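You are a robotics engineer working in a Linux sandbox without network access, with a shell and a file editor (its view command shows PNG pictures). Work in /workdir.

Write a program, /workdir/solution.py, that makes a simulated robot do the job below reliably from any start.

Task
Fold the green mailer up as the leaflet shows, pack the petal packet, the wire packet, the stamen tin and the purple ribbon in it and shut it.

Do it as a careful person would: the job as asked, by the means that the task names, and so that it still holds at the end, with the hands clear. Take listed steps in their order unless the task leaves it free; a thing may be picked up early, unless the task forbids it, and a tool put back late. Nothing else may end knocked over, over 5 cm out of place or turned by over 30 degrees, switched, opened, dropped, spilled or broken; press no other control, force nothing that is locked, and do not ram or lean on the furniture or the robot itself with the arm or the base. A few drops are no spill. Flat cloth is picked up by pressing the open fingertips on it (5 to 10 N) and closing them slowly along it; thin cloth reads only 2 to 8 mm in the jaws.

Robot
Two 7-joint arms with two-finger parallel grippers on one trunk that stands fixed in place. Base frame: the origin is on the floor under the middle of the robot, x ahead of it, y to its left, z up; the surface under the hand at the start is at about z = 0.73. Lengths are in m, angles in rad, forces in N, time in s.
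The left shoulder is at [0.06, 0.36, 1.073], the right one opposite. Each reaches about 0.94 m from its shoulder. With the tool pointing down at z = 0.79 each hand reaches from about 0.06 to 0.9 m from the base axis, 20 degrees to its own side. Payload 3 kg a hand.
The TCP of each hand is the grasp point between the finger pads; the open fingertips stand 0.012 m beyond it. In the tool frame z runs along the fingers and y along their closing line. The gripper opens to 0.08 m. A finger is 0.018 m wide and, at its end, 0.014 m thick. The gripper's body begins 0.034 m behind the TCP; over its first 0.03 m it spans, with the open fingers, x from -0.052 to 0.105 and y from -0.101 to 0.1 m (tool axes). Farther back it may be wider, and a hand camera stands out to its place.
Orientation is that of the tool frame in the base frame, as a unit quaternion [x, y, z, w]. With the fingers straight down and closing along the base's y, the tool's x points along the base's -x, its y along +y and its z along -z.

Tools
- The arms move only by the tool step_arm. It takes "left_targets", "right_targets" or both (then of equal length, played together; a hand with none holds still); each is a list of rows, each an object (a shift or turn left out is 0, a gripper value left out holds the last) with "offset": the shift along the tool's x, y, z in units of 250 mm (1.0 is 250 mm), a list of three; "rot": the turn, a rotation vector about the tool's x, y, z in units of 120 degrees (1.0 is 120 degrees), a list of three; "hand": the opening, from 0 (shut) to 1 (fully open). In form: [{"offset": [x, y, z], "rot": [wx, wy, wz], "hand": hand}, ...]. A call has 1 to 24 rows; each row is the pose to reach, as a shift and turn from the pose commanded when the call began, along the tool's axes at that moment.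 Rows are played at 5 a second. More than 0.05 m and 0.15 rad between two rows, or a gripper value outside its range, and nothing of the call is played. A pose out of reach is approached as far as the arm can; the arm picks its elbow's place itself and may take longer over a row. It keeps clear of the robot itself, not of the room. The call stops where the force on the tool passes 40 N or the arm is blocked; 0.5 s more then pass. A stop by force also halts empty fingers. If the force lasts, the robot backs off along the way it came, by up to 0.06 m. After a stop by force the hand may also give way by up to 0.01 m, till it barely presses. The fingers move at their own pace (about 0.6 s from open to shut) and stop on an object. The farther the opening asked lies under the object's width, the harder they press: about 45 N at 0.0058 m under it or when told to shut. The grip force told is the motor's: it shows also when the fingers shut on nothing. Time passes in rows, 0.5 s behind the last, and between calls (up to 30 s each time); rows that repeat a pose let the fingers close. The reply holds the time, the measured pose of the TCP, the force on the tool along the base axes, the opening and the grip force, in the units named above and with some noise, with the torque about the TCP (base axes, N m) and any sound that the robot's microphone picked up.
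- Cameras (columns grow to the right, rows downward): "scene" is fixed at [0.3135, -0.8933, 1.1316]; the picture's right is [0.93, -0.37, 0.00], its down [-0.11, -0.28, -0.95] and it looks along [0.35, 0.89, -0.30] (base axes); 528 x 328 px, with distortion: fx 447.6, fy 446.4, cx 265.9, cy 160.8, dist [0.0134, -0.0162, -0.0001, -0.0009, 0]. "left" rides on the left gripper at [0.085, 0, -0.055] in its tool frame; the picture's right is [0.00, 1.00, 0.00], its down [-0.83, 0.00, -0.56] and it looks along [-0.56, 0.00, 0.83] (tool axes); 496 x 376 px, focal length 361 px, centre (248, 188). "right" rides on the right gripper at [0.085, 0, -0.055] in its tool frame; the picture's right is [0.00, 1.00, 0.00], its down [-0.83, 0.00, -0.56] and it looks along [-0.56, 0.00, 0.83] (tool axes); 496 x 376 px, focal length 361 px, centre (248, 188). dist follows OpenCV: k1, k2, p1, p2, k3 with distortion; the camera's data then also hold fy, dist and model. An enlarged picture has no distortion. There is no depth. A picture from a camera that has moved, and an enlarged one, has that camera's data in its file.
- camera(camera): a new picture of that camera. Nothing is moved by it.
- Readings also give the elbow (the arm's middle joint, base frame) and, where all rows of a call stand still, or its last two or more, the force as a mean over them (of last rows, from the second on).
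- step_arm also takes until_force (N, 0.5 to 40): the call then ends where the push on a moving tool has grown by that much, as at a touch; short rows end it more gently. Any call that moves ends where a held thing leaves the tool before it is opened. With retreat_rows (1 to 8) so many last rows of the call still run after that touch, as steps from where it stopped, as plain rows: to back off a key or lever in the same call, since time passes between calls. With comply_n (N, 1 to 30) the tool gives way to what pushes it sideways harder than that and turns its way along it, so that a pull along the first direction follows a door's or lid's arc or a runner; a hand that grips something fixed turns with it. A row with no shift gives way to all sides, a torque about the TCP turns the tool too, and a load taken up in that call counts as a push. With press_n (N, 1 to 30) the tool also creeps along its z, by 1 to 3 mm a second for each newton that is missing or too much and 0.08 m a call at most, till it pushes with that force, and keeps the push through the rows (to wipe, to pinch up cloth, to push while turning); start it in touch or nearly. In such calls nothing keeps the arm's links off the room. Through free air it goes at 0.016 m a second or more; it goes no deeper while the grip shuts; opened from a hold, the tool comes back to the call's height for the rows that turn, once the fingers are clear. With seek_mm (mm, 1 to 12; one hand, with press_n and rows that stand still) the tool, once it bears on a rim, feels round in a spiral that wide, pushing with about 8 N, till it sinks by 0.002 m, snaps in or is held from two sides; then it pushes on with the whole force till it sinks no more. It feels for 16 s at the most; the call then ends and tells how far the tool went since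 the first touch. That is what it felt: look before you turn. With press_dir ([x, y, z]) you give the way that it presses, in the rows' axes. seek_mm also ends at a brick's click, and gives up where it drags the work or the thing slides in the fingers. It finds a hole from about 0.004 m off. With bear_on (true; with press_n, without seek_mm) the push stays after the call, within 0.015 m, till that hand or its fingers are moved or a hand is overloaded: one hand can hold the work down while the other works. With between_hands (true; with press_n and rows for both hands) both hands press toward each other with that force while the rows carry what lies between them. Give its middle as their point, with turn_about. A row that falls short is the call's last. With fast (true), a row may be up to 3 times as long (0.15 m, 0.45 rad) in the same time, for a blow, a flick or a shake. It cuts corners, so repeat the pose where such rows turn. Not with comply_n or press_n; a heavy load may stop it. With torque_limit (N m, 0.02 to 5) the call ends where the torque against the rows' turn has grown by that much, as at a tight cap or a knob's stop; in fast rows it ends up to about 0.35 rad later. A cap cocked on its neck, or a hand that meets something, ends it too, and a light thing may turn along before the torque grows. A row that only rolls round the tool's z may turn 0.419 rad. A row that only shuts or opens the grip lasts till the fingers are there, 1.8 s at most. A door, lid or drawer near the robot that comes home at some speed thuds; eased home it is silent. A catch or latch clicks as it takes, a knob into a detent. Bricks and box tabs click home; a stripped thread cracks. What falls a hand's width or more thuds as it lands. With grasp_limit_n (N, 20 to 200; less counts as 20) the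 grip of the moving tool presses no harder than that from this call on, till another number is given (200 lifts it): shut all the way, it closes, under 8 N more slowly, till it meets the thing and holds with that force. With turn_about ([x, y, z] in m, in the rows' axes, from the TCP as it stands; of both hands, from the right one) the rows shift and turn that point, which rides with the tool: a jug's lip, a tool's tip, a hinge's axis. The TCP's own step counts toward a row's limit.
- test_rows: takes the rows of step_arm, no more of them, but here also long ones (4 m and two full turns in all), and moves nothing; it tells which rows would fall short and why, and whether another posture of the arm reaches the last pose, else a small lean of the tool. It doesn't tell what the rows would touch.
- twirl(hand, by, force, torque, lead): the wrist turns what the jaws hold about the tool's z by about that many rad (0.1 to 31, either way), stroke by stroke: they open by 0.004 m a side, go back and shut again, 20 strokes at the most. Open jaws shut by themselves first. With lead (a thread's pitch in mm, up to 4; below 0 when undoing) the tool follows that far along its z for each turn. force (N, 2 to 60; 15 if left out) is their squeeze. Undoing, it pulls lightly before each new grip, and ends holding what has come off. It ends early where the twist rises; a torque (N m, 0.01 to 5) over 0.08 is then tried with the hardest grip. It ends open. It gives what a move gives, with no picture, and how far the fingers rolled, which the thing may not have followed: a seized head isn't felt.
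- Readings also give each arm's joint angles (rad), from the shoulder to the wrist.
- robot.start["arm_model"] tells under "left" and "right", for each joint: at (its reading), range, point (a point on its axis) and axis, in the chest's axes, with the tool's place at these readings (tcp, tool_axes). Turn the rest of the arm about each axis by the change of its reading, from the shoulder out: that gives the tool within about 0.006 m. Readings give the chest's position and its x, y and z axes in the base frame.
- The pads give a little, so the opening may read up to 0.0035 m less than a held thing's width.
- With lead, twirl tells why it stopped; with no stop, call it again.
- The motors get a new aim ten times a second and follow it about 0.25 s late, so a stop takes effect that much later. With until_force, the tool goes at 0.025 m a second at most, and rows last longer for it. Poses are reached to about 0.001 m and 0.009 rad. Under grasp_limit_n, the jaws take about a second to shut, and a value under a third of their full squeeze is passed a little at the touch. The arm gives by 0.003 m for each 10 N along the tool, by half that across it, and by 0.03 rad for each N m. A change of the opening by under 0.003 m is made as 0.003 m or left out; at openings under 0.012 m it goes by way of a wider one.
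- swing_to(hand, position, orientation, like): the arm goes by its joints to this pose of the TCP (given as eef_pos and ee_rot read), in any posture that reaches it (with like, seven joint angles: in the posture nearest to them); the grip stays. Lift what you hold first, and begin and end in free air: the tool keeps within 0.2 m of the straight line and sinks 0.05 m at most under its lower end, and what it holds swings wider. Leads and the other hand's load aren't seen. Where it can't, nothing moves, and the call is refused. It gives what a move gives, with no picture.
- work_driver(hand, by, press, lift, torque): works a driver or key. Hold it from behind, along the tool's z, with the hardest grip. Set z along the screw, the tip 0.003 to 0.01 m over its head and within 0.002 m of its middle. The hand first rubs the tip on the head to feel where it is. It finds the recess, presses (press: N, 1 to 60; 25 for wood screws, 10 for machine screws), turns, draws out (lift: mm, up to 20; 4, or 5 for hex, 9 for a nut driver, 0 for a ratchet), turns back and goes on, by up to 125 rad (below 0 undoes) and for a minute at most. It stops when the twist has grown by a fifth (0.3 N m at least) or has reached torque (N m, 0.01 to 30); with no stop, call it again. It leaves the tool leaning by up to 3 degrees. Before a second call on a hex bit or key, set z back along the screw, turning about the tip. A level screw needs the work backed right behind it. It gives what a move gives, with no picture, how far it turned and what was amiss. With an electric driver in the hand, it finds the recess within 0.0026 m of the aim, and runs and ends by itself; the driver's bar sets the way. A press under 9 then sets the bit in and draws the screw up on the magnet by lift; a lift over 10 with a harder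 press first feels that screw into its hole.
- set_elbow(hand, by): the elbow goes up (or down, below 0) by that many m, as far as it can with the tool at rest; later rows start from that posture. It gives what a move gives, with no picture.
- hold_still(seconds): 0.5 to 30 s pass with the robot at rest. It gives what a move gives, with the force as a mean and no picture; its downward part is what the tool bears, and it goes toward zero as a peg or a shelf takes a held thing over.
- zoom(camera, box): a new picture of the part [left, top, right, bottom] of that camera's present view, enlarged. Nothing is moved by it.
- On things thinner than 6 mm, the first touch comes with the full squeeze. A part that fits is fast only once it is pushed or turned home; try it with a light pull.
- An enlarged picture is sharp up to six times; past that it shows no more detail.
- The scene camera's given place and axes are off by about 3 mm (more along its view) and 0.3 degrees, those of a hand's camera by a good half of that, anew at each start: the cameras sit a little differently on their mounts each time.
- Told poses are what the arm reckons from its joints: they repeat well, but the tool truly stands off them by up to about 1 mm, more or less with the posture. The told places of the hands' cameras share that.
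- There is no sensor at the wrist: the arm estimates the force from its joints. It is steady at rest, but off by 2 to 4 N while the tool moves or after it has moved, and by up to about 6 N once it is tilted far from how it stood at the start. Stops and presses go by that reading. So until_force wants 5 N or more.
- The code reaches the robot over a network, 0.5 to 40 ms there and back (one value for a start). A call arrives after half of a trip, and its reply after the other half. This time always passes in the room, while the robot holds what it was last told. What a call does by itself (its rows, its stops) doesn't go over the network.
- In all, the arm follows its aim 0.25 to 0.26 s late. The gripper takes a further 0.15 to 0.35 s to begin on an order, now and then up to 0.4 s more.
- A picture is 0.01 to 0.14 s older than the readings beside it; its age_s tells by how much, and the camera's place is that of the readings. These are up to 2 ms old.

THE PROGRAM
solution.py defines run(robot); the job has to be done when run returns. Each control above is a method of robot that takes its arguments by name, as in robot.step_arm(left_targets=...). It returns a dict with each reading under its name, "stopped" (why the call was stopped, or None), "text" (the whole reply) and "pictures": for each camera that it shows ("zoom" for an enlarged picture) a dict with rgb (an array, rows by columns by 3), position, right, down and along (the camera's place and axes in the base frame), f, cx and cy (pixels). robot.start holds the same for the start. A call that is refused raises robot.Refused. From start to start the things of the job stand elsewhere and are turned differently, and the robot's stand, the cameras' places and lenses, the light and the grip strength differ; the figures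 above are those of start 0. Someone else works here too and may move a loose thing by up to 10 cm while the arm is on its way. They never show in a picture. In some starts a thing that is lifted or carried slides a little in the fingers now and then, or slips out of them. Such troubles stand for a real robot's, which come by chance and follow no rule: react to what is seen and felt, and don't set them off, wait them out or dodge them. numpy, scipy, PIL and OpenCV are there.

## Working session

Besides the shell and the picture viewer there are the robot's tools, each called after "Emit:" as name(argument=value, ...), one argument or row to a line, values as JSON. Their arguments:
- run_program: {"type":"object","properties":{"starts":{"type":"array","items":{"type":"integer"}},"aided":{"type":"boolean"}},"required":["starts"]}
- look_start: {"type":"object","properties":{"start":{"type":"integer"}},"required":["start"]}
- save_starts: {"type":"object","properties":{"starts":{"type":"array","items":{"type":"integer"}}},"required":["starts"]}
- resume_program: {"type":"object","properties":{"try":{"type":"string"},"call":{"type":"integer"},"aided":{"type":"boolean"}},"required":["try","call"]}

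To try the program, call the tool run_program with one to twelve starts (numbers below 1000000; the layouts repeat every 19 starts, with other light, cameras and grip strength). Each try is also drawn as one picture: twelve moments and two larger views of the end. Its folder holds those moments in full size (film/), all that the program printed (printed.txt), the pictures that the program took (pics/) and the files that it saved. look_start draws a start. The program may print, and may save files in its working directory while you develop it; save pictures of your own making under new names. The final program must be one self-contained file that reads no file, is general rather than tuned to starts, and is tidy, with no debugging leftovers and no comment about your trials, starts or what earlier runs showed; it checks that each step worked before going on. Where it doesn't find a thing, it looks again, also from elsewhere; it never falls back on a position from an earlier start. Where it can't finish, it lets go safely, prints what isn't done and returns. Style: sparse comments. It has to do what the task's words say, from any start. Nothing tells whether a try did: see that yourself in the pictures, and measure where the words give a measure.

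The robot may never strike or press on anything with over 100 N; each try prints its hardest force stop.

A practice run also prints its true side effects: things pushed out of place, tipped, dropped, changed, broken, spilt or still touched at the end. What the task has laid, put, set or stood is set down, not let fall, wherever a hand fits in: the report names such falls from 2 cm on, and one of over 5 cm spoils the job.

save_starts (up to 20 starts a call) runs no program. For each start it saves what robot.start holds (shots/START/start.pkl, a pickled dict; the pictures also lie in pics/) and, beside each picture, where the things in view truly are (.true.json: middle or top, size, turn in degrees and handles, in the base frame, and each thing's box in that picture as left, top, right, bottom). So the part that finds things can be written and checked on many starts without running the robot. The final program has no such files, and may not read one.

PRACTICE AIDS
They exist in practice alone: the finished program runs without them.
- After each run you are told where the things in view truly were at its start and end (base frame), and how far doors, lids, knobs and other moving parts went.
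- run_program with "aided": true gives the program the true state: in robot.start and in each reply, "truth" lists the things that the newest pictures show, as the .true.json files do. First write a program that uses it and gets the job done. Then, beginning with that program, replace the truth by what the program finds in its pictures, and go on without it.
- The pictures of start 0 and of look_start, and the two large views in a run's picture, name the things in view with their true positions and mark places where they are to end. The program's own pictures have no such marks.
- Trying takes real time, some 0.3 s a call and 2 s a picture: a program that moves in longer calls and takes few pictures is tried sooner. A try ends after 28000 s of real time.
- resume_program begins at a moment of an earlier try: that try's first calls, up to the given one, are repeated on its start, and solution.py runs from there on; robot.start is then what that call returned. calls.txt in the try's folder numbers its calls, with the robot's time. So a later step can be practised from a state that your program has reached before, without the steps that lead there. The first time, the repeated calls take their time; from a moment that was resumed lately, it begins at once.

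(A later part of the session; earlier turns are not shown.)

Emit:
resume_program(
  try="036_start0",
  call=74,
  aided=true,
)

```text
start 0: the program ran to its end; ended at 270 s after 81 calls; force stops 0; side effects: parcel front is still touched; parcel left side is still touched; parcel left inner is still touched; picture: runs/037_start0/film.png
truly, at the start (base frame, m): green mailer middle [0.522, -0.161, 0.731], turned -87.0 degrees; petal packet middle [0.67, 0.237, 0.745], turned 120.0 degrees; green mailer inside top [0.526, -0.161, 0.733], turned -87.0 degrees; wire packet middle [0.743, 0.28, 0.744], turned 120.0 degrees; stamen tin middle [0.741, 0.117, 0.745], turned 30.0 degrees; purple ribbon middle [0.814, 0.16, 0.745], turned -150.0 degrees; green mailer right back ear middle [0.613, -0.273, 0.731], turned to 0.0 degrees (shut 90.0, open 0.0); green mailer right lid wing middle [0.698, -0.257, 0.731], turned to 0.0 degrees (shut 90.0, open 0.0); green mailer back wall middle [0.608, -0.156, 0.731], turned to -0.0 degrees (shut 90.0, open 0.0); green mailer right outer wall middle [0.529, -0.286, 0.731], turned to -0.0 degrees (shut 90.0, open 0.0); green mailer lid middle [0.691, -0.151, 0.731], turned to -0.0 degrees (shut 90.0, open 0.0); green mailer right wall top middle [0.531, -0.318, 0.731], turned to 0.0 degrees (shut 90.0, open 0.0); green mailer right inner wall middle [0.533, -0.35, 0.731], turned to 0.0 degrees (shut 90.0, open 0.0); green mailer tuck flap middle [0.771, -0.146, 0.731], turned to -0.0 degrees (shut 90.0, open 0.0); green mailer right front ear middle [0.445, -0.283, 0.731], turned to -0.0 degrees (shut 90.0, open 0.0); green mailer left lid wing middle [0.686, -0.045, 0.731], turned to 0.0 degrees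 (shut 90.0, open 0.0)
truly, at the end (base frame, m): green mailer middle [0.535, -0.235, 0.732], turned -90.0 degrees; petal packet middle [0.67, 0.237, 0.745], turned 120.0 degrees; green mailer inside top [0.539, -0.235, 0.733], turned -90.0 degrees; wire packet middle [0.743, 0.28, 0.744], turned 120.0 degrees; stamen tin middle [0.741, 0.117, 0.745], turned 30.0 degrees; purple ribbon middle [0.814, 0.16, 0.745], turned -150.0 degrees; green mailer left inner wall middle [0.535, -0.153, 0.767], turned to 112.4 degrees (shut 90.0, open 0.0); green mailer left wall top middle [0.535, -0.142, 0.792], turned to 49.8 degrees (shut 90.0, open 0.0); green mailer right front ear middle [0.503, -0.33, 0.76], turned to 86.3 degrees (shut 90.0, open 0.0); green mailer left back ear middle [0.573, -0.143, 0.764], turned to 89.4 degrees (shut 90.0, open 0.0); green mailer front wall middle [0.478, -0.236, 0.76], turned to 87.6 degrees (shut 90.0, open 0.0); green mailer right outer wall middle [0.536, -0.36, 0.732], turned to 0.8 degrees (shut 90.0, open 0.0); green mailer right back ear middle [0.574, -0.327, 0.764], turned to 91.9 degrees (shut 90.0, open 0.0); green mailer back wall middle [0.598, -0.235, 0.76], turned to 77.5 degrees (shut 90.0, open 0.0); green mailer left lid wing middle [0.616, -0.13, 0.843], turned to 0.0 degrees (shut 90.0, open 0.0); green mailer right wall top middle [0.536, -0.393, 0.732], turned to 1.2 degrees (shut 90.0, open 0.0)
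truly, parts that move: green mailer right back ear turns from 90 (shut) to 0 (open) degrees: 0 at the start, -15.8 to 157 on the way, 91.9 at the end; green mailer right lid wing turns from 90 (shut) to 0 (open) degrees: 0 at the start, 0 to 0.8 on the way, 0.7 at the end; green mailer back wall turns from 90 (shut) to 0 (open) degrees: -0 at the start, -0 to 143.3 on the way, 77.5 at the end; green mailer right outer wall turns from 90 (shut) to 0 (open) degrees: -0 at the start, -0 to 4.8 on the way, 0.8 at the end; green mailer lid turns from 90 (shut) to 0 (open) degrees: -0 at the start, -0.3 to 1.3 on the way, 0.8 at the end; green mailer right wall top turns from 90 (shut) to 0 (open) degrees: 0 at the start, 0 to 2 on the way, 1.2 at the end; green mailer right inner wall turns from 90 (shut) to 0 (open) degrees: 0 at the start, 0 to 1.6 on the way, 1.6 at the end; green mailer tuck flap turns from 90 (shut) to 0 (open) degrees: -0 at the start, -0 to -0 on the way, 0 at the end
 front=88 lfe=-9 rfe=147 rbe=92
[45] rest t=210 L[0,0,-3] R[0,-1,-1] off(-0.6,-0.1,0.2) tilt0 front=88 lfe=-9 rfe=86 rbe=92
[46] == fold_front_ear t=210 L[0,0,-3] R[0,-1,-1] off(-0.8,-0.3,0.2) tilt0 front=88 lfe=-9 rfe=86 rbe=92
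[52] == swap t=219 L[0,0,1] R[0,-2,0] off(0.8,-1.1,-0.0) tilt0 front=88 back=75 rfe=86 rbe=92
[53] ready t=222 L[0,1,-1] R[0,0,0] off(0.8,-1.0,-0.2) tilt0 front=88 back=75 lbe=-4 rfe=86 rbe=92
[54] ear t=225 L[2,2,1] R[0,-1,0] off(0.7,-1.0,-0.1) tilt0 front=88 lbe=49 rfe=86 rbe=92
[55] ear t=228 L[1,1,3] R[1,0,0] off(1.3,-1.7,-0.3) tilt0 front=87 lfe=-9 lbe=98 rfe=86 rbe=92
[56] ear t=230 L[0,2,3] R[1,0,0] off(1.5,-1.9,-0.5) tilt0 front=87 lfe=-9 lbe=154 rfe=86 rbe=92
[57] dwell t=237 L[0,2,3] R[1,0,0] off(1.5,-1.9,-0.5) tilt0 front=87 lfe=-9 lbe=153 rfe=86 rbe=92
[59] rest t=239 L[1,2,0] R[0,0,0] off(0.6,-1.4,-0.2) tilt0 front=88 lbe=90 rfe=86 rbe=92
[60] == fold_back_ear t=239 L[1,2,0] R[0,0,0] off(0.8,-1.4,-0.1) tilt0 front=88 lbe=90 rfe=86 rbe=92
[63] dwell t=252 L[1,0,1] R[0,-2,0] off(0.5,-1.1,0.2) tilt0 front=88 lfe=150 lbe=90 rfe=86 rbe=92
[65] rest t=253 L[1,0,1] R[0,-2,0] off(0.7,-1.1,-0.1) tilt0 front=88 lfe=88 lbe=90 rfe=86 rbe=92
[66] == fold_front_ear t=253 L[1,0,1] R[0,-2,0] off(0.8,-1.2,-0.1) tilt0 front=88 lfe=88 lbe=90 rfe=86 rbe=92
[68] tipped t=257 L[1,-1,-2] R[0,-1,-1] off(0.8,-4.4,0.5) tilt12 front=80 back=76 rfe=86 rbe=92 ro=5 rt=2 ri=2
[69] under t=258 L[2,0,-2] R[1,-2,-1] off(1.4,-5.0,0.5) tilt12 front=79 back=76 lfe=88 lo=2 rfe=86 rbe=92 ro=5 rt=2
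[71] down t=260 L[2,2,0] R[-1,-2,1] off(0.9,-1.6,0.0) tilt0 front=87 lfe=88 lbe=90 lo=24 lt=11 li=10 rfe=86 rbe=92
[72] up t=263 L[0,1,0] R[0,-1,1] off(0.9,-1.2,0.0) tilt0 front=87 lfe=89 lbe=90 lo=84 lt=7 li=7 rfe=86 rbe=92
[74] roll 60 w42.0 t=264 L[1,-1,2] R[-1,1,0] off(0.9,-0.8,-0.0) tilt0 front=87 lfe=90 lbe=94 lo=90 lt=46 li=13 rfe=86 rbe=92
[75] roll 90 w47.5 t=266 L[0,0,1] R[0,0,-1] off(0.3,-1.1,0.1) tilt0 front=88 lfe=90 lbe=98 lo=90 lt=68 li=21 rfe=86 rbe=92
[77] roll 120 w44.6 t=268 L[-1,-2,2] R[1,1,-1] off(0.6,-1.0,0.2) tilt0 front=88 back=77 lfe=90 lbe=96 lo=90 lt=60 li=60 rfe=86 rbe=92
[78] roll 150 w29.5 t=269 L[0,-2,7] R[1,0,-1] off(0.7,-1.1,-0.1) tilt0 front=88 back=77 lfe=89 lbe=91 lo=89 lt=52 li=96 rfe=86 rbe=92
[80] SETBACK a hand was stopped: stopped in row 2 (left hand): the held thing left the tool; the commanded pose is now the  t=270 L[1,0,2] R[1,0,-1] off(0.2,-0.5,0.1) tilt0 front=88 back=78 lfe=90 lbe=89 lo=90 lt=50 li=112 rfe=86 rbe=92
```

```bash
cd /workdir && ls dev && cat dev/core.py dev/model.py
```

```text
aid.py
b
core.py
e1.py
e10.py
e2.py
e3.py
e4.py
e5.py
e6.py
e7.py
e8.py
e9.py
geo.py
job.py
kin.py
lib0.py
lib1.py
main.py
mk
model.py
off.py
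ortho.png
poses.json
sheet
"""Fold the green mailer, pack the four things into it and shut it.

Lengths are in mm and angles in degrees. The mailer's frame has its origin on the table under the middle of
the floor panel, u toward the lid, v to the left and z up.
"""
from collections import namedtuple

import cv2
import numpy as np
from scipy.spatial.transform import Rotation

HANDS = ('left', 'right')
DOWN = np.diag([-1., 1., -1.])
MIRROR = np.diag([1., -1., 1.])
UP = np.array([0., 0., 1.])
CARD = 3.
SHOULDERS = {'left': np.array([60., 360., 1073.]), 'right': np.array([60., -360., 1073.])}

Pose = namedtuple('Pose', 'p R gap')


class Setback(Exception):
    """A step did not have its effect."""


def vec(*a):
    return np.array(a, float)


def cs(angle):
    return np.cos(np.radians(angle)), np.sin(np.radians(angle))


def turn(axis, angle):
    x, y, z = axis
    K = np.array([[0, -z, y], [z, 0, -x], [-y, x, 0.]])
    c, s = cs(angle)
    return np.eye(3) + s * K + (1 - c) * K @ K


def attitude(yaw, back=0., left=0.):
    """Fingers down, camera toward -u, then turned by yaw and leant with the wrist toward +u and +v."""
    return turn((0, 1, 0), back) @ turn((1, 0, 0), -left) @ turn(UP, yaw) @ DOWN


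def place(point, R, gap=0., spot=(0, 0, 12)):
    """The pose that brings a spot of the tool to a point."""
    return Pose(vec(*point) - R @ vec(*spot), R, gap)


def shifted(pose, *by, gap=None):
    return Pose(pose.p + vec(*by), pose.R, pose.gap if gap is None else gap)


def drawn_back(pose, by, gap=None):
    return shifted(pose, *(-by * pose.R[:, 2]), gap=gap)


def tip_corners(pose, fingers=(1, -1)):
    corners = [(x, f * (pose.gap / 2 + y), z) for f in fingers for y in (0, 13)
               for x, z in ((-9, 8), (-6, 12), (6, 12), (9, 8))]
    return pose.p + np.array(corners) @ pose.R.T


def against(pose, point, normal, fingers=(1, -1)):
    """The pose moved along a plane's normal until the fingertips just touch the plane."""
    return shifted(pose, *(-((tip_corners(pose, fingers) - point) @ normal).min() * normal))


def at_height(pose, z):
    return against(pose, z * UP, UP)


def lean_and_yaw(R, hand):
    """Splits an attitude, with the yaw counted within the range of that hand's wrist."""
    axis = np.cross(UP, -R[:, 2])
    size = np.linalg.norm(axis)
    lean = axis * np.arctan2(size, -R[2, 2]) / max(size, 1e-9)
    flat = Rotation.from_rotvec(-lean).as_matrix() @ R @ DOWN
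    middle = -80 if hand == 'left' else 70
    return lean, (np.degrees(np.arctan2(flat[1, 0], flat[0, 0])) - middle + 180) % 360 - 180 + middle


class Arms:
    """The robot's two hands, in the base frame."""

    def __init__(self, robot):
        self.robot = robot
        self.reply = robot.start
        self.aim = {h: self.pose(h) for h in HANDS}

    def call(self, control, **arguments):
        reply = getattr(self.robot, control)(**arguments)
        if 'left_eef_pos' in reply:
            self.reply = reply
        return reply

    def pose(self, hand):
        r = self.reply
        return Pose(vec(*r[hand + '_eef_pos']) * 1e3, Rotation.from_quat(r[hand + '_ee_rot']).as_matrix(),
                    r[hand + '_gripper_width'] * 1e3)

    def force(self, hand):
        return vec(*self.reply[hand + '_contact_force'])

    def wait(self, seconds):
        self.call('hold_still', seconds=seconds)

    def rows(self, hand, way, step):
        rows, last = [], self.aim[hand]
        for pose in way:
            (lean0, yaw0), (lean1, yaw1) = lean_and_yaw(last.R, hand), lean_and_yaw(pose.R, hand)
            angle = np.hypot(np.degrees(np.linalg.norm(lean1 - lean0)), yaw1 - yaw0)
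            n = max(1, int(np.ceil(max(np.linalg.norm(pose.p - last.p) / step, angle / 8))))
            for t in np.arange(1, n + 1) / n:
                R = Rotation.from_rotvec(lean0 + t * (lean1 - lean0)).as_matrix() @ turn(UP, yaw0 + t * (yaw1 - yaw0))
                rows.append(Pose(last.p + t * (pose.p - last.p), R @ DOWN, last.gap + t * (pose.gap - last.gap)))
            last = pose
        return rows

    def move(self, ways, step=45., **options):
        """Plays each hand's list of poses; raises Setback where a hand is stopped or falls short."""
        plan = {h: self.rows(h, way, step) for h, way in ways.items()}
        n = max(map(len, plan.values()))
        plan = {h: rows + rows[-1:] * (n - len(rows)) for h, rows in plan.items()}
        for first in range(0, n, 20):
            targets = {}
            for h, rows in plan.items():
                p, R, _ = self.aim[h]
                targets[h + '_targets'] = [
                    {'offset': (R.T @ (row.p - p) / 250).tolist(),
                     'rot': (np.degrees(Rotation.from_matrix(R.T @ row.R).as_rotvec()) / 120).tolist(),
                     'hand': float(np.clip(row.gap / 80, 0, 1))} for row in rows[first:first + 20]]
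            stopped = self.call('step_arm', **targets, **options)['stopped']
            for h, rows in plan.items():
                self.aim[h] = rows[first:first + 20][-1]
            if stopped:
                for h in HANDS if 'now the measured' in stopped else plan:
                    self.aim[h] = self.pose(h)._replace(gap=self.aim[h].gap)
                raise Setback('a hand was stopped: ' + stopped[:90])
            for h in plan:
                if np.linalg.norm(self.aim[h].p - self.pose(h).p) > 9 + .5 * np.linalg.norm(self.force(h)):
                    raise Setback('the %s hand fell short' % h)


EAR = [(59.5, 92.5), (112, 92.5), (111, 119), (96.5, 145), (64, 145), (59.5, 140)]
WING = [(117.5, 84.5), (217.5, 84.5), (200.5, 133.5), (164, 133.5), (143, 121), (127, 108), (119, 95)]
TUCK = [(224, -80), (254, -80), (265, -77), (273, -69), (276, -58), (276, 58), (273, 69), (265, 77), (254, 80),
        (224, 80)]
INNER = [(-54, 160.5), (54, 160.5), (50.5, 217), (-50.5, 217)]
Panel = namedtuple('Panel', 'parent hinge outward outline')


def oblong(u0, u1, v0, v1):
    return [(u0, v0), (u1, v0), (u1, v1), (u0, v1)]


def blank_panels():
    panels = {'floor': (None, 0, (1, 0), oblong(-56.5, 56.5, -96, 96)),
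              'front': ('floor', 56.5, (-1, 0), oblong(-114.5, -56.5, -92.5, 92.5)),
              'back': ('floor', 56.5, (1, 0), oblong(56.5, 114.5, -92.5, 92.5)),
              'lid': ('back', 114.5, (1, 0), oblong(114.5, 224, -84.5, 84.5)),
              'tuck': ('lid', 224, (1, 0), TUCK)}
    for side, s in zip(HANDS, (1, -1)):
        for name, parent, hinge, outline in (
                ('front ear', 'front', 92.5, [(-u, v) for u, v in EAR]), ('back ear', 'back', 92.5, EAR),
                ('wing', 'lid', 84.5, WING), ('outer', 'floor', 96, oblong(-58, 58, 96, 154)),
                ('top', side + ' outer', 154, oblong(-54, 54, 154, 160.5)), ('inner', side + ' top', 160.5, INNER)):
            panels[side + ' ' + name] = (parent, hinge, (0, s), [(u, v * s) for u, v in outline])
    return {name: Panel(parent, hinge, vec(*out, 0), np.array(outline, float))
            for name, (parent, hinge, out, outline) in panels.items()}


PANELS = blank_panels()


def panel_frames(folds):
    """For each panel, the turn and shift that take its flat (u, v, 0) to the mailer's frame."""
    frames = {'floor': (np.eye(3), CARD / 2 * UP)}
    for name, panel in PANELS.items():
        if panel.parent:
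            R0, t0 = frames[panel.parent]
            R = turn(np.cross(panel.outward, UP), folds.get(name, 0))
            hinge = panel.hinge * panel.outward
            frames[name] = R0 @ R, t0 + R0 @ (hinge - R @ hinge)
    return frames


def on_panel(name, folds, u, v, inward=0.):
    """A point of a panel, and the normal of the panel's outer face."""
    R, t = panel_frames(folds)[name]
    return R @ vec(u, v, inward) + t, -R[:, 2]


class Mailer:
    def __init__(self, origin, heading):
        self.origin, self.heading = vec(*origin), heading
        self.folds = dict.fromkeys(list(PANELS)[1:], 0.)

    @property
    def axes(self):
        return turn(UP, self.heading)
```

```bash
cd /workdir && cat dev/job.py dev/aid.py dev/main.py dev/b dev/off.py dev/sheet
```

```text
class Job:
    """Strokes are written for the right hand working and the left one holding; side mirrors them."""

    def __init__(self, robot):
        self.arms = Arms(robot)
        self.box = None
        self.side = 'right'

    def hand(self, role):
        return self.side if role == 'work' else HANDS[self.side == 'left']

    def flip(self):
        return MIRROR if self.side == 'left' else np.eye(3)

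    def to_base(self, pose):
        F, A = self.flip(), self.box.axes
        return Pose(self.box.origin + A @ F @ pose.p, A @ F @ pose.R @ F, pose.gap)

    def to_box(self, pose):
        F, A = self.flip(), self.box.axes
        return Pose(F @ A.T @ (pose.p - self.box.origin), F @ A.T @ pose.R @ F, pose.gap)

    def where(self, role):
        return self.to_box(self.arms.pose(self.hand(role)))

    def aim(self, role):
        return self.to_box(self.arms.aim[self.hand(role)])

    def force(self, role):
        return self.flip() @ self.box.axes.T @ self.arms.force(self.hand(role))

    def go(self, step=45., work=None, hold=None, **options):
        self.arms.move({self.hand(role): [self.to_base(p) for p in way]
                        for role, way in (('work', work), ('hold', hold)) if way}, step, **options)

    def over(self, role, pose, height):
        """A way to a pose that crosses at no less than a height."""
        now = self.aim(role)
        return [shifted(now, 0, 0, max(0, height - now.p[2])), shifted(pose, 0, 0, max(0, height - pose.p[2])), pose]

    def downward(self, role):
        """The way to aim so that a pressing arm pushes straight down: it spreads away from its shoulder."""
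        hand = self.hand(role)
        inward = (SHOULDERS[hand] - self.arms.aim[hand].p) * (1, 1, 0)
        return self.flip() @ self.box.axes.T @ (.38 * inward / np.linalg.norm(inward) - UP)

    def press(self, role, force, reach=20):
        """Lowers a hand by small steps until it meets this much more force."""
        before, way, gone = self.force(role)[2], self.downward(role), 0.
        while gone < reach:
            missing = force + before - self.force(role)[2]
            if missing < .15 * force:
                return
            step = max(1.5, missing / 2.8)
            self.go(2., **{role: [shifted(self.aim(role), *(step * way))]})
            gone += step
        raise Setback('the %s hand met nothing' % self.hand(role))

    def pin(self, role, pose, force=20):
        self.go(**{role: [shifted(at_height(pose, CARD + 3), *(-3 * (self.downward(role) + UP)))]})
        self.press(role, force)

    def let_up(self, role):
        self.go(**{role: [shifted(self.aim(role), *(-8 * self.downward(role))), shifted(self.aim(role), 0, 0, 25)]})

    def pinch_up_front(self):
        """One finger pins the floor, the other grips the front edge, and the hand rolls back on its heel."""
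        self.side = 'left' if np.linalg.norm((self.box.origin - SHOULDERS['left'])[:2]) < 740 else 'right'
        gap, v = 65, -40

        def before_edge(u, z):
            return at_height(place((u, v, 0), attitude(90, -2.4), gap, (0, gap / 2, 12)), z)

        self.go(work=self.over('work', before_edge(-121, 25), 120) + [before_edge(-121, 4)])
        self.press('work', 5, 10)
        level = tip_corners(self.where('work'), (-1,))[:, 2].min() - CARD; say(self,'level %.1f'%level)
        self.go(2., work=[before_edge(-119, level + .6), before_edge(-112.5, level + .6)])
        way = self.downward('work')

        def rolled(angle, squeeze):
            heel = vec(gap - 99.5, v, level) + (9 + .1 * angle) * way
            return place(heel, attitude(90, angle), gap - squeeze, (0, -gap / 2 - 13, 12))

        self.go(1.3, work=[rolled(-.5, 0)]); say(self,'pressed')
        self.go(work=[rolled(-.5, 5)], grasp_limit_n=20); say(self,'pinched')
        self.go(work=[rolled(a, 5 + .12 * a) for a in (1, 2.5, 4, 6, 8, 11, 14, 17, 20, 23, 26, 28)]); say(self,'rolled')
        self.arms.wait(3)
        last = rolled(28, 8)
        self.go(work=[shifted(last, 0, 0, 14)] + [shifted(last, -8, 0, 18, gap=80)] * 3
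                + [shifted(last, -20, 0, 50, gap=80)], grasp_limit_n=200)

    def overfold_front(self):
        self.side = 'left'
        R, spot = attitude(90, 1.5, -10), (0, -53, 12)

        def on_edge(angle):
            point, _ = on_panel('front', {'front': angle}, -113, -74, -1.5)
            return at_height(place(point, R, 80, spot), max(point[2] - 8, 3))

        def on_face(angle):
            point, normal = on_panel('front', {'front': angle}, -106.5, -74, -1.5)
            return against(place(point, R, 80, spot), point, normal)

        start = min(self.box.folds['front'], 82)
        ready = shifted(on_edge(start), -10, 0, 0)
        self.go(work=self.over('work', shifted(ready, 0, 0, 15), 90))
        holder = place((15, 58, 60), attitude(-180, 10), 80)
        self.go(hold=self.over('hold', holder, 100))
        self.pin('hold', holder)
        self.go(8., work=[ready])
        self.go(work=[on_edge(a) for a in np.arange(start, 90, 8)] + [on_face(a) for a in range(90, 151, 10)])
        self.arms.wait(5); say(self,'dwell')
        self.go(work=[on_face(a) for a in (135, 120, 105, 90, 75, 60)] + [shifted(on_face(60), -5, 0, 55)])
        self.let_up('hold')

    @staticmethod
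    def on_front_wall(angle, gap=0.):
        """The holding hand's grip on the front wall."""
        point, _ = on_panel('front', {'front': angle}, -100.5, 60)
        return place(point, attitude(-90, angle - 90, 30), gap, (0, 0, 0))

    def grip_front(self, angle):
        grip = self.on_front_wall(angle, 44)
        self.go(hold=self.over('hold', drawn_back(grip, 45), 100) + [grip])
        self.go(hold=[grip._replace(gap=0)], grasp_limit_n=200)
        if not 1 < self.arms.pose(self.hand('hold')).gap < 5:
            raise Setback('the front wall is not in the jaws')

    def release_front(self):
        grip = self.aim('hold')._replace(gap=40)
        self.go(hold=[grip])
        self.go(hold=[drawn_back(grip, 55)])

    def crease_back(self):
        """The back wall is pinned to the table while the floor is swung up by the front wall."""
        self.side = 'right'
        presser = place((86, -55, 70), attitude(180, 22, -10))
        self.go(work=self.over('work', presser, 100))
        self.grip_front(82); say(self,'gripped')
        self.pin('work', presser); say(self,'pinned')
        grip = self.aim('hold')

        def swung(angle):
            c, s = cs(angle)
            return shifted(grip, 113 * (1 - c), 0, 113 * s)

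        self.go(hold=[swung(a) for a in range(4, 95, 6)]); say(self,'up')
        self.arms.wait(8)
        self.go(hold=[swung(a) for a in (82, 72, 62, 52)]); say(self,'back')
        self.let_up('work')
        self.go(work=[place((86, -190, 40), presser.R), place((86, -280, 60), presser.R),
                      place((86, -280, 120), presser.R)]); say(self,'off')
        self.go(hold=[swung(a) for a in (42, 32, 22, 12, 5, 0)] + [self.on_front_wall(65)]); say(self,'down')
        self.release_front()

    def overfold_back(self):
        self.side = 'right'
        v = 10

        def on_face(angle):
            point, normal = on_panel('back', {'back': angle}, 106.5, v, -1.5)
            return against(place(point, attitude(180, max(0, 128 - angle)), 0, (-7, 0, 11)), point, normal)

        holder = place((0, 178, 70), attitude(-90, 0, 15), 80)
        u, _, z = on_panel('tuck', self.box.folds, 276, 0)[0]
        self.go(hold=self.over('hold', holder, 100),
                work=self.over('work', place((u + 65, v, z + 25), attitude(180)), z + 45))
        self.pin('hold', holder); say(self,'held')
        self.go(20., work=[place((u + 62, v, z - 75), attitude(180)), place((175, v, 80), attitude(180, 8)),
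                           place((120, v, 52), attitude(180, 25))]
                + [on_face(a) for a in (88, 96, 104, 112, 120, 128, 136, 142, 147)])
        self.arms.wait(8); say(self,'dwell')
        self.go(work=[on_face(a) for a in range(138, 87, -10)] + [place((125, v, 52), attitude(180, 28)),
                place((170, v, 80), attitude(180, 8)), place((170, -260, 110), attitude(180)),
                place((140, -290, 130), attitude(90))]); say(self,'rest')
        self.let_up('hold')

    def shift_box(self, origin, heading):
        """Slides the mailer by the front wall: sideways first, then away from the table's edge."""
        self.side = 'right'
        self.go(work=[place((100, -380, 130), attitude(90), 80)])
        self.grip_front(85)
        grip, start, way = self.on_front_wall(85), (self.box.origin.copy(), self.box.heading), []
        for t in np.linspace(0, 1, 9):
            self.box.origin = start[0] + (origin - start[0]) * (t * t, min(1, 2 * t), 0)
            self.box.heading = start[1] + (heading - start[1]) * t
            way.append(self.to_base(shifted(grip, 0, 0, 3 * (0 < t < 1))))
        self.arms.move({'left': way}, 20)
        self.go(hold=[self.on_front_wall(88)])

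    def fold_back_ear(self):
        def on_ear(angle):
            point, normal = on_panel('right back ear', {'back': 88, 'right back ear': angle}, 81, -130, -1.5)
            R = turn(UP, -np.clip(angle, 0, 90)) @ attitude(90, 0, -np.interp(angle, (50, 90), (38, 26)))
            return against(place(point, R, 80, (0, 53, 10)), point, normal, (1,))

        self.go(work=self.over('work', drawn_back(on_ear(-35), 60), 100) + [on_ear(-35)]); say(self,'ready')
        for seq in (range(-15,46,10),range(55,96,10),range(105,161,11)):
            self.go(work=[on_ear(a) for a in seq]); say(self,'ear')
        self.arms.wait(6); say(self,'dwell'); zoom_on(self)
        self.go(work=[on_ear(a) for a in (140, 120, 100, 80, 65)] + [shifted(on_ear(65), 0, -20, 65)]); say(self,'rest')

    def fold_front_ear(self):
        def on_ear(angle):
            point, normal = on_panel('right front ear', {'front': 88, 'right front ear': angle}, -78, -134, -1.5)
            return against(place(point, attitude(0), 80, (0, 46.5, 12)), point, normal, (1,))

        self.go(work=self.over('work', on_ear(-25), 90))
        self.go(work=[on_ear(a) for a in range(-10, 147, 12)])
        self.arms.wait(6); say(self,'dwell'); zoom_on(self)
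        self.go(work=[on_ear(a) for a in (130, 110, 90, 65)] + [shifted(on_ear(65), 0, -20, 65)]); say(self,'rest')

    def roll_side(self, far):
        """The box is tipped to get a finger under the side, which is then rolled over the ears and pinched home."""
        def tipped(pose, angle):
            X, pivot = turn((1, 0, 0), -angle), vec(0, far, 0)
            return Pose(pivot + X @ (pose.p - pivot), X @ pose.R, pose.gap)

        def under_edge(outer, tip=0.):
            point, _ = on_panel('right inner', {'right outer': outer}, -8, -217, -1.5)
            return place(tipped(Pose(point, DOWN, 0), tip).p, attitude(0, 0, -30), 0, (0, 13, 0))

        def on_face(outer, roll):
            folds = {'right outer': outer, 'right top': roll / 2, 'right inner': roll / 2}
            point, normal = on_panel('right inner', folds, -8, -np.interp(roll, (60, 120), (204.5, 198)), -1.5)
            R, gap = attitude(0, 0, -np.interp(roll, (0, 60, 130, 180), (30, 25, 22, 0))), min(50, roll * .7)
            pose = against(place(point, R, gap, (0, gap / 2 + np.interp(roll, (30, 110), (13, 0)), 12)),
                           point, normal, (1,))
            if roll < 90:
                return pose
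            pad = pose.p + R @ vec(0, gap / 2, 12)
            gap = min(gap, (pad[1] + 98) / R[1, 1])
            return place(pad, R, gap, (0, gap / 2, 12))

        grip, tip = self.on_front_wall(88), np.degrees(70 / (217 + far))
        below = shifted(under_edge(0, tip), 0, 0, -16)
        self.go(work=self.over('work', shifted(below, 0, -25, 0), 100))
        self.go(8., hold=[tipped(grip, tip * t) for t in (.2, .4, .6, .8, 1)]); say(self,'tipped')
        self.go(10., work=[below, under_edge(0, tip)]); say(self,'under'); zoom_on(self)
        steps = np.linspace(0, 1, 8)[1:]
        self.go(work=[under_edge(36 * t, tip * (1 - t)) for t in steps], hold=[tipped(grip, tip * (1 - t)) for t in steps]); say(self,'down')
        self.go(work=[under_edge(a) for a in (42, 48, 54)] + [on_face(a, 0) for a in range(60, 91, 6)]); say(self,'up'); zoom_on(self)
        for seq in(range(10,61,10),(70,80,90),(100,110,120),(130,140,150),(160,170),(180,)):
            self.go(work=[on_face(90, a) for a in seq]); say(self,'roll %d w%.1f'%(seq[-1],self.where('work').gap)); heard(self)
            if seq[-1] in(90,150): zoom_on(self)
        last = on_face(90, 180)
        self.go(work=[last._replace(gap=0)], grasp_limit_n=25); say(self,'pinched w%.1f'%self.where('work').gap); heard(self); zoom_on(self)
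        self.go(work=[last._replace(gap=30)], grasp_limit_n=200); say(self,'opened')
        self.go(work=[shifted(last, 0, 0, 70, gap=30)]); say(self,'rest')

    def swap(self):
        """The working hand takes over the front wall."""
        self.release_front()
        self.go(hold=[place((-40, 250, 120), attitude(-45), 80)])
        self.side = HANDS[self.side == 'left']
        self.grip_front(88)

import pickle
TRUE={'front':'front wall','back':'back wall','lid':'lid','tuck':'tuck flap'}
for _s in HANDS:
    for _a,_b in(('front ear','front ear'),('back ear','back ear'),('wing','lid wing'),('outer','outer wall'),('top','wall top'),('inner','inner wall')): TRUE[_s+' '+_a]=_s+' '+_b
PIV={'front':(-56.5,0),'back':(56.5,0),'lid':(114.5,0),'tuck':(224,0)}
for _s,_g in zip(HANDS,(1,-1)):
    for _n,_p in(('front ear',(-86.2,92.5)),('back ear',(86.3,92.5)),('wing',(167.9,84.5)),('outer',(0,96)),('top',(0,154)),('inner',(0,160.5))): PIV[_s+' '+_n]=(_p[0],_p[1]*_g)
T={}; NCALL=[0]
_call=Arms.call
def _aided(self,control,**k):
    r=_call(self,control,**k); NCALL[0]+=1
    if r.get('truth') is not None:
        for t in T.values(): t['live']=False
        for t in r['truth']: T[t['name'].replace('green mailer ','')]=dict(t,live=True)
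    return r
Arms.call=_aided
def true_folds(): return {n:T[m]['now'] for n,m in TRUE.items() if m in T}
def true_pose():
    f=true_folds(); a=[(0,0)]; b=[T['green mailer']['centre'][:2]]
    for n,m in TRUE.items():
        if m in T and T[m]['live'] and (PANELS[n].parent=='floor' or T.get(TRUE[PANELS[n].parent],{}).get('live')):
            a.append(on_panel(n,f,*PIV[n])[0][:2]); b.append(T[m]['pivot'][:2])
    a=np.array(a,float); b=np.array(b)*1e3; h=(T['green mailer']['yaw']+180)%180-90
    if len(a)>2:
        x=(a-a.mean(0))@[1,1j]; y=(b-b.mean(0))@[1,1j]; h1=np.degrees(np.angle((y*x.conj()).sum())); h=float(np.clip(h1,h-.5,h+.5))
    return b.mean(0)-turn(UP,h)[:2,:2]@a.mean(0),h
def zoom_on(job,X=(0,0,50),size=420):
    p=SCENE[0]; d=(job.box.origin+job.box.axes@vec(*X))/1e3-p['position']; z=d@p['along']
    x=p['f']*(d@p['right'])/z+p['cx']; y=p['f']*(d@p['down'])/z+p['cy']; w=min(p['f']*size/1e3/z/2,262)
    x=np.clip(x,w,528-w); y=np.clip(y,w*.62,328-w*.62)
    job.arms.call('zoom',camera='scene',box=[int(k) for k in(x-w,y-w*.62,x+w,y+w*.62)])
SCENE=[]
def aided_look(job,*a,**k):
    if not SCENE:
        SCENE.append(job.arms.call('camera',camera='scene')['pictures']['scene'])
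    else: zoom_on(job)
    c,h=true_pose()
    if job.box is None: job.box=Mailer((*c,730),h)
    job.box.origin[:2]=c; job.box.heading=h; job.box.folds.update(true_folds()); say(job,'look')
def say(job,tag):
    o='[%d] %s t=%.0f'%(NCALL[0],tag,job.arms.reply['time_s'])
    for h in HANDS: o+=' %s%s'%(h[0].upper(),(job.box.axes.T@job.arms.force(h)).round().astype(int).tolist())
    if 'green mailer' in T:
        c,h=true_pose(); d=job.box.axes.T[:2,:2]@(c-job.box.origin[:2])
        o+=' off(%.1f,%.1f,%.1f) tilt%d '%(*d,h-job.box.heading,T['green mailer']['tilt'])
        o+=' '.join('%s=%.0f'%(''.join(w[0] for w in n.split()) if ' ' in n else n,a) for n,a in true_folds().items() if abs(a)>1.5 and T[TRUE[n]]['live'])
    print(o.replace(', ',','))
def heard(job):
    t=job.arms.reply['text']; i=t.find('sound')
    if i>=0: print('   ',t[i:i+120].split('\n')[0])
def run(robot):
    job=Job(robot); aided_look(job)
    try:
        for s in STEPS:
            if type(s)==str: job.side=s; continue
            s(job); zoom_on(job); say(job,'== '+s.__name__)
            if s.__name__ in('pinch_up_front','overfold_front','crease_back','overfold_back','relook'): aided_look(job)
    except Setback as e:
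        say(job,'SETBACK %s'%e); zoom_on(job)
def relook(j): pass
def shift(j): j.shift_box(vec(535,-235,730),0)
def side1(j): j.roll_side(220)
def side2(j): j.roll_side(97.5)
J=Job
#!/bin/bash
cd /workdir; (cat dev/core.py dev/model.py dev/job.py dev/aid.py dev/main.py $2; echo "STEPS=[$1]") > solution.py; python3 -m py_compile solution.py
import sys; sys.path.insert(0,'/workdir/dev')
import geo,kin
exec(open('/workdir/dev/core.py').read()); exec(open('/workdir/dev/model.py').read())
SH={'front':'front','back':'back','lid':'lid','tuck':'tuck'}
for s in HANDS:
    for a,b in(('front ear','fe'),('back ear','be'),('wing','wing'),('outer','out'),('top','top'),('inner','in')): SH[s+' '+a]=s[0]+b
def G(f): return {SH[k]:v for k,v in f.items()}
def sweep(tag,steps,lim=6): geo.sweep(tag,[(l,p,G(f),o) for l,p,f,o in steps],lim)
def draw(poses,f,**k): geo.draw(poses,G(f),**k)
reach=kin.reach
def mir(p): return Pose(MIRROR@p.p,MIRROR@p.R@MIRROR,p.gap)
#!/usr/bin/env python3
# sheet [run] [glob] [cols] [width] [first] [last]
import sys,glob,cv2,numpy as np,os
a=sys.argv[1:]+['']*6
run=sorted(glob.glob('/workdir/runs/%s*'%a[0].strip('.')))[-1]
fs=sorted(glob.glob(run+'/pics/*%s.png'%(a[1] or 'zoom')))
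fs=[f for f in fs if int(a[4] or 0)<=int(os.path.basename(f).split('_')[0])<=int(a[5] or 9999)]
n=int(a[2] or 3); w=int(a[3] or 480); ims=[]
for f in fs:
    i=cv2.imread(f); h=int(w*i.shape[0]/i.shape[1]); i=cv2.resize(i,(w,h),interpolation=cv2.INTER_AREA)
    cv2.putText(i,os.path.basename(f)[:-4],(4,14),0,.5,(0,255,255),1); ims.append(i)
H=max(i.shape[0] for i in ims); ims=[np.pad(i,((0,H-i.shape[0]),(0,0),(0,0))) for i in ims]
while len(ims)%n: ims.append(0*ims[0])
cv2.imwrite('/tmp/s.png',np.vstack([np.hstack(ims[i:i+n]) for i in range(0,len(ims),n)])); print(run,len(fs))
```

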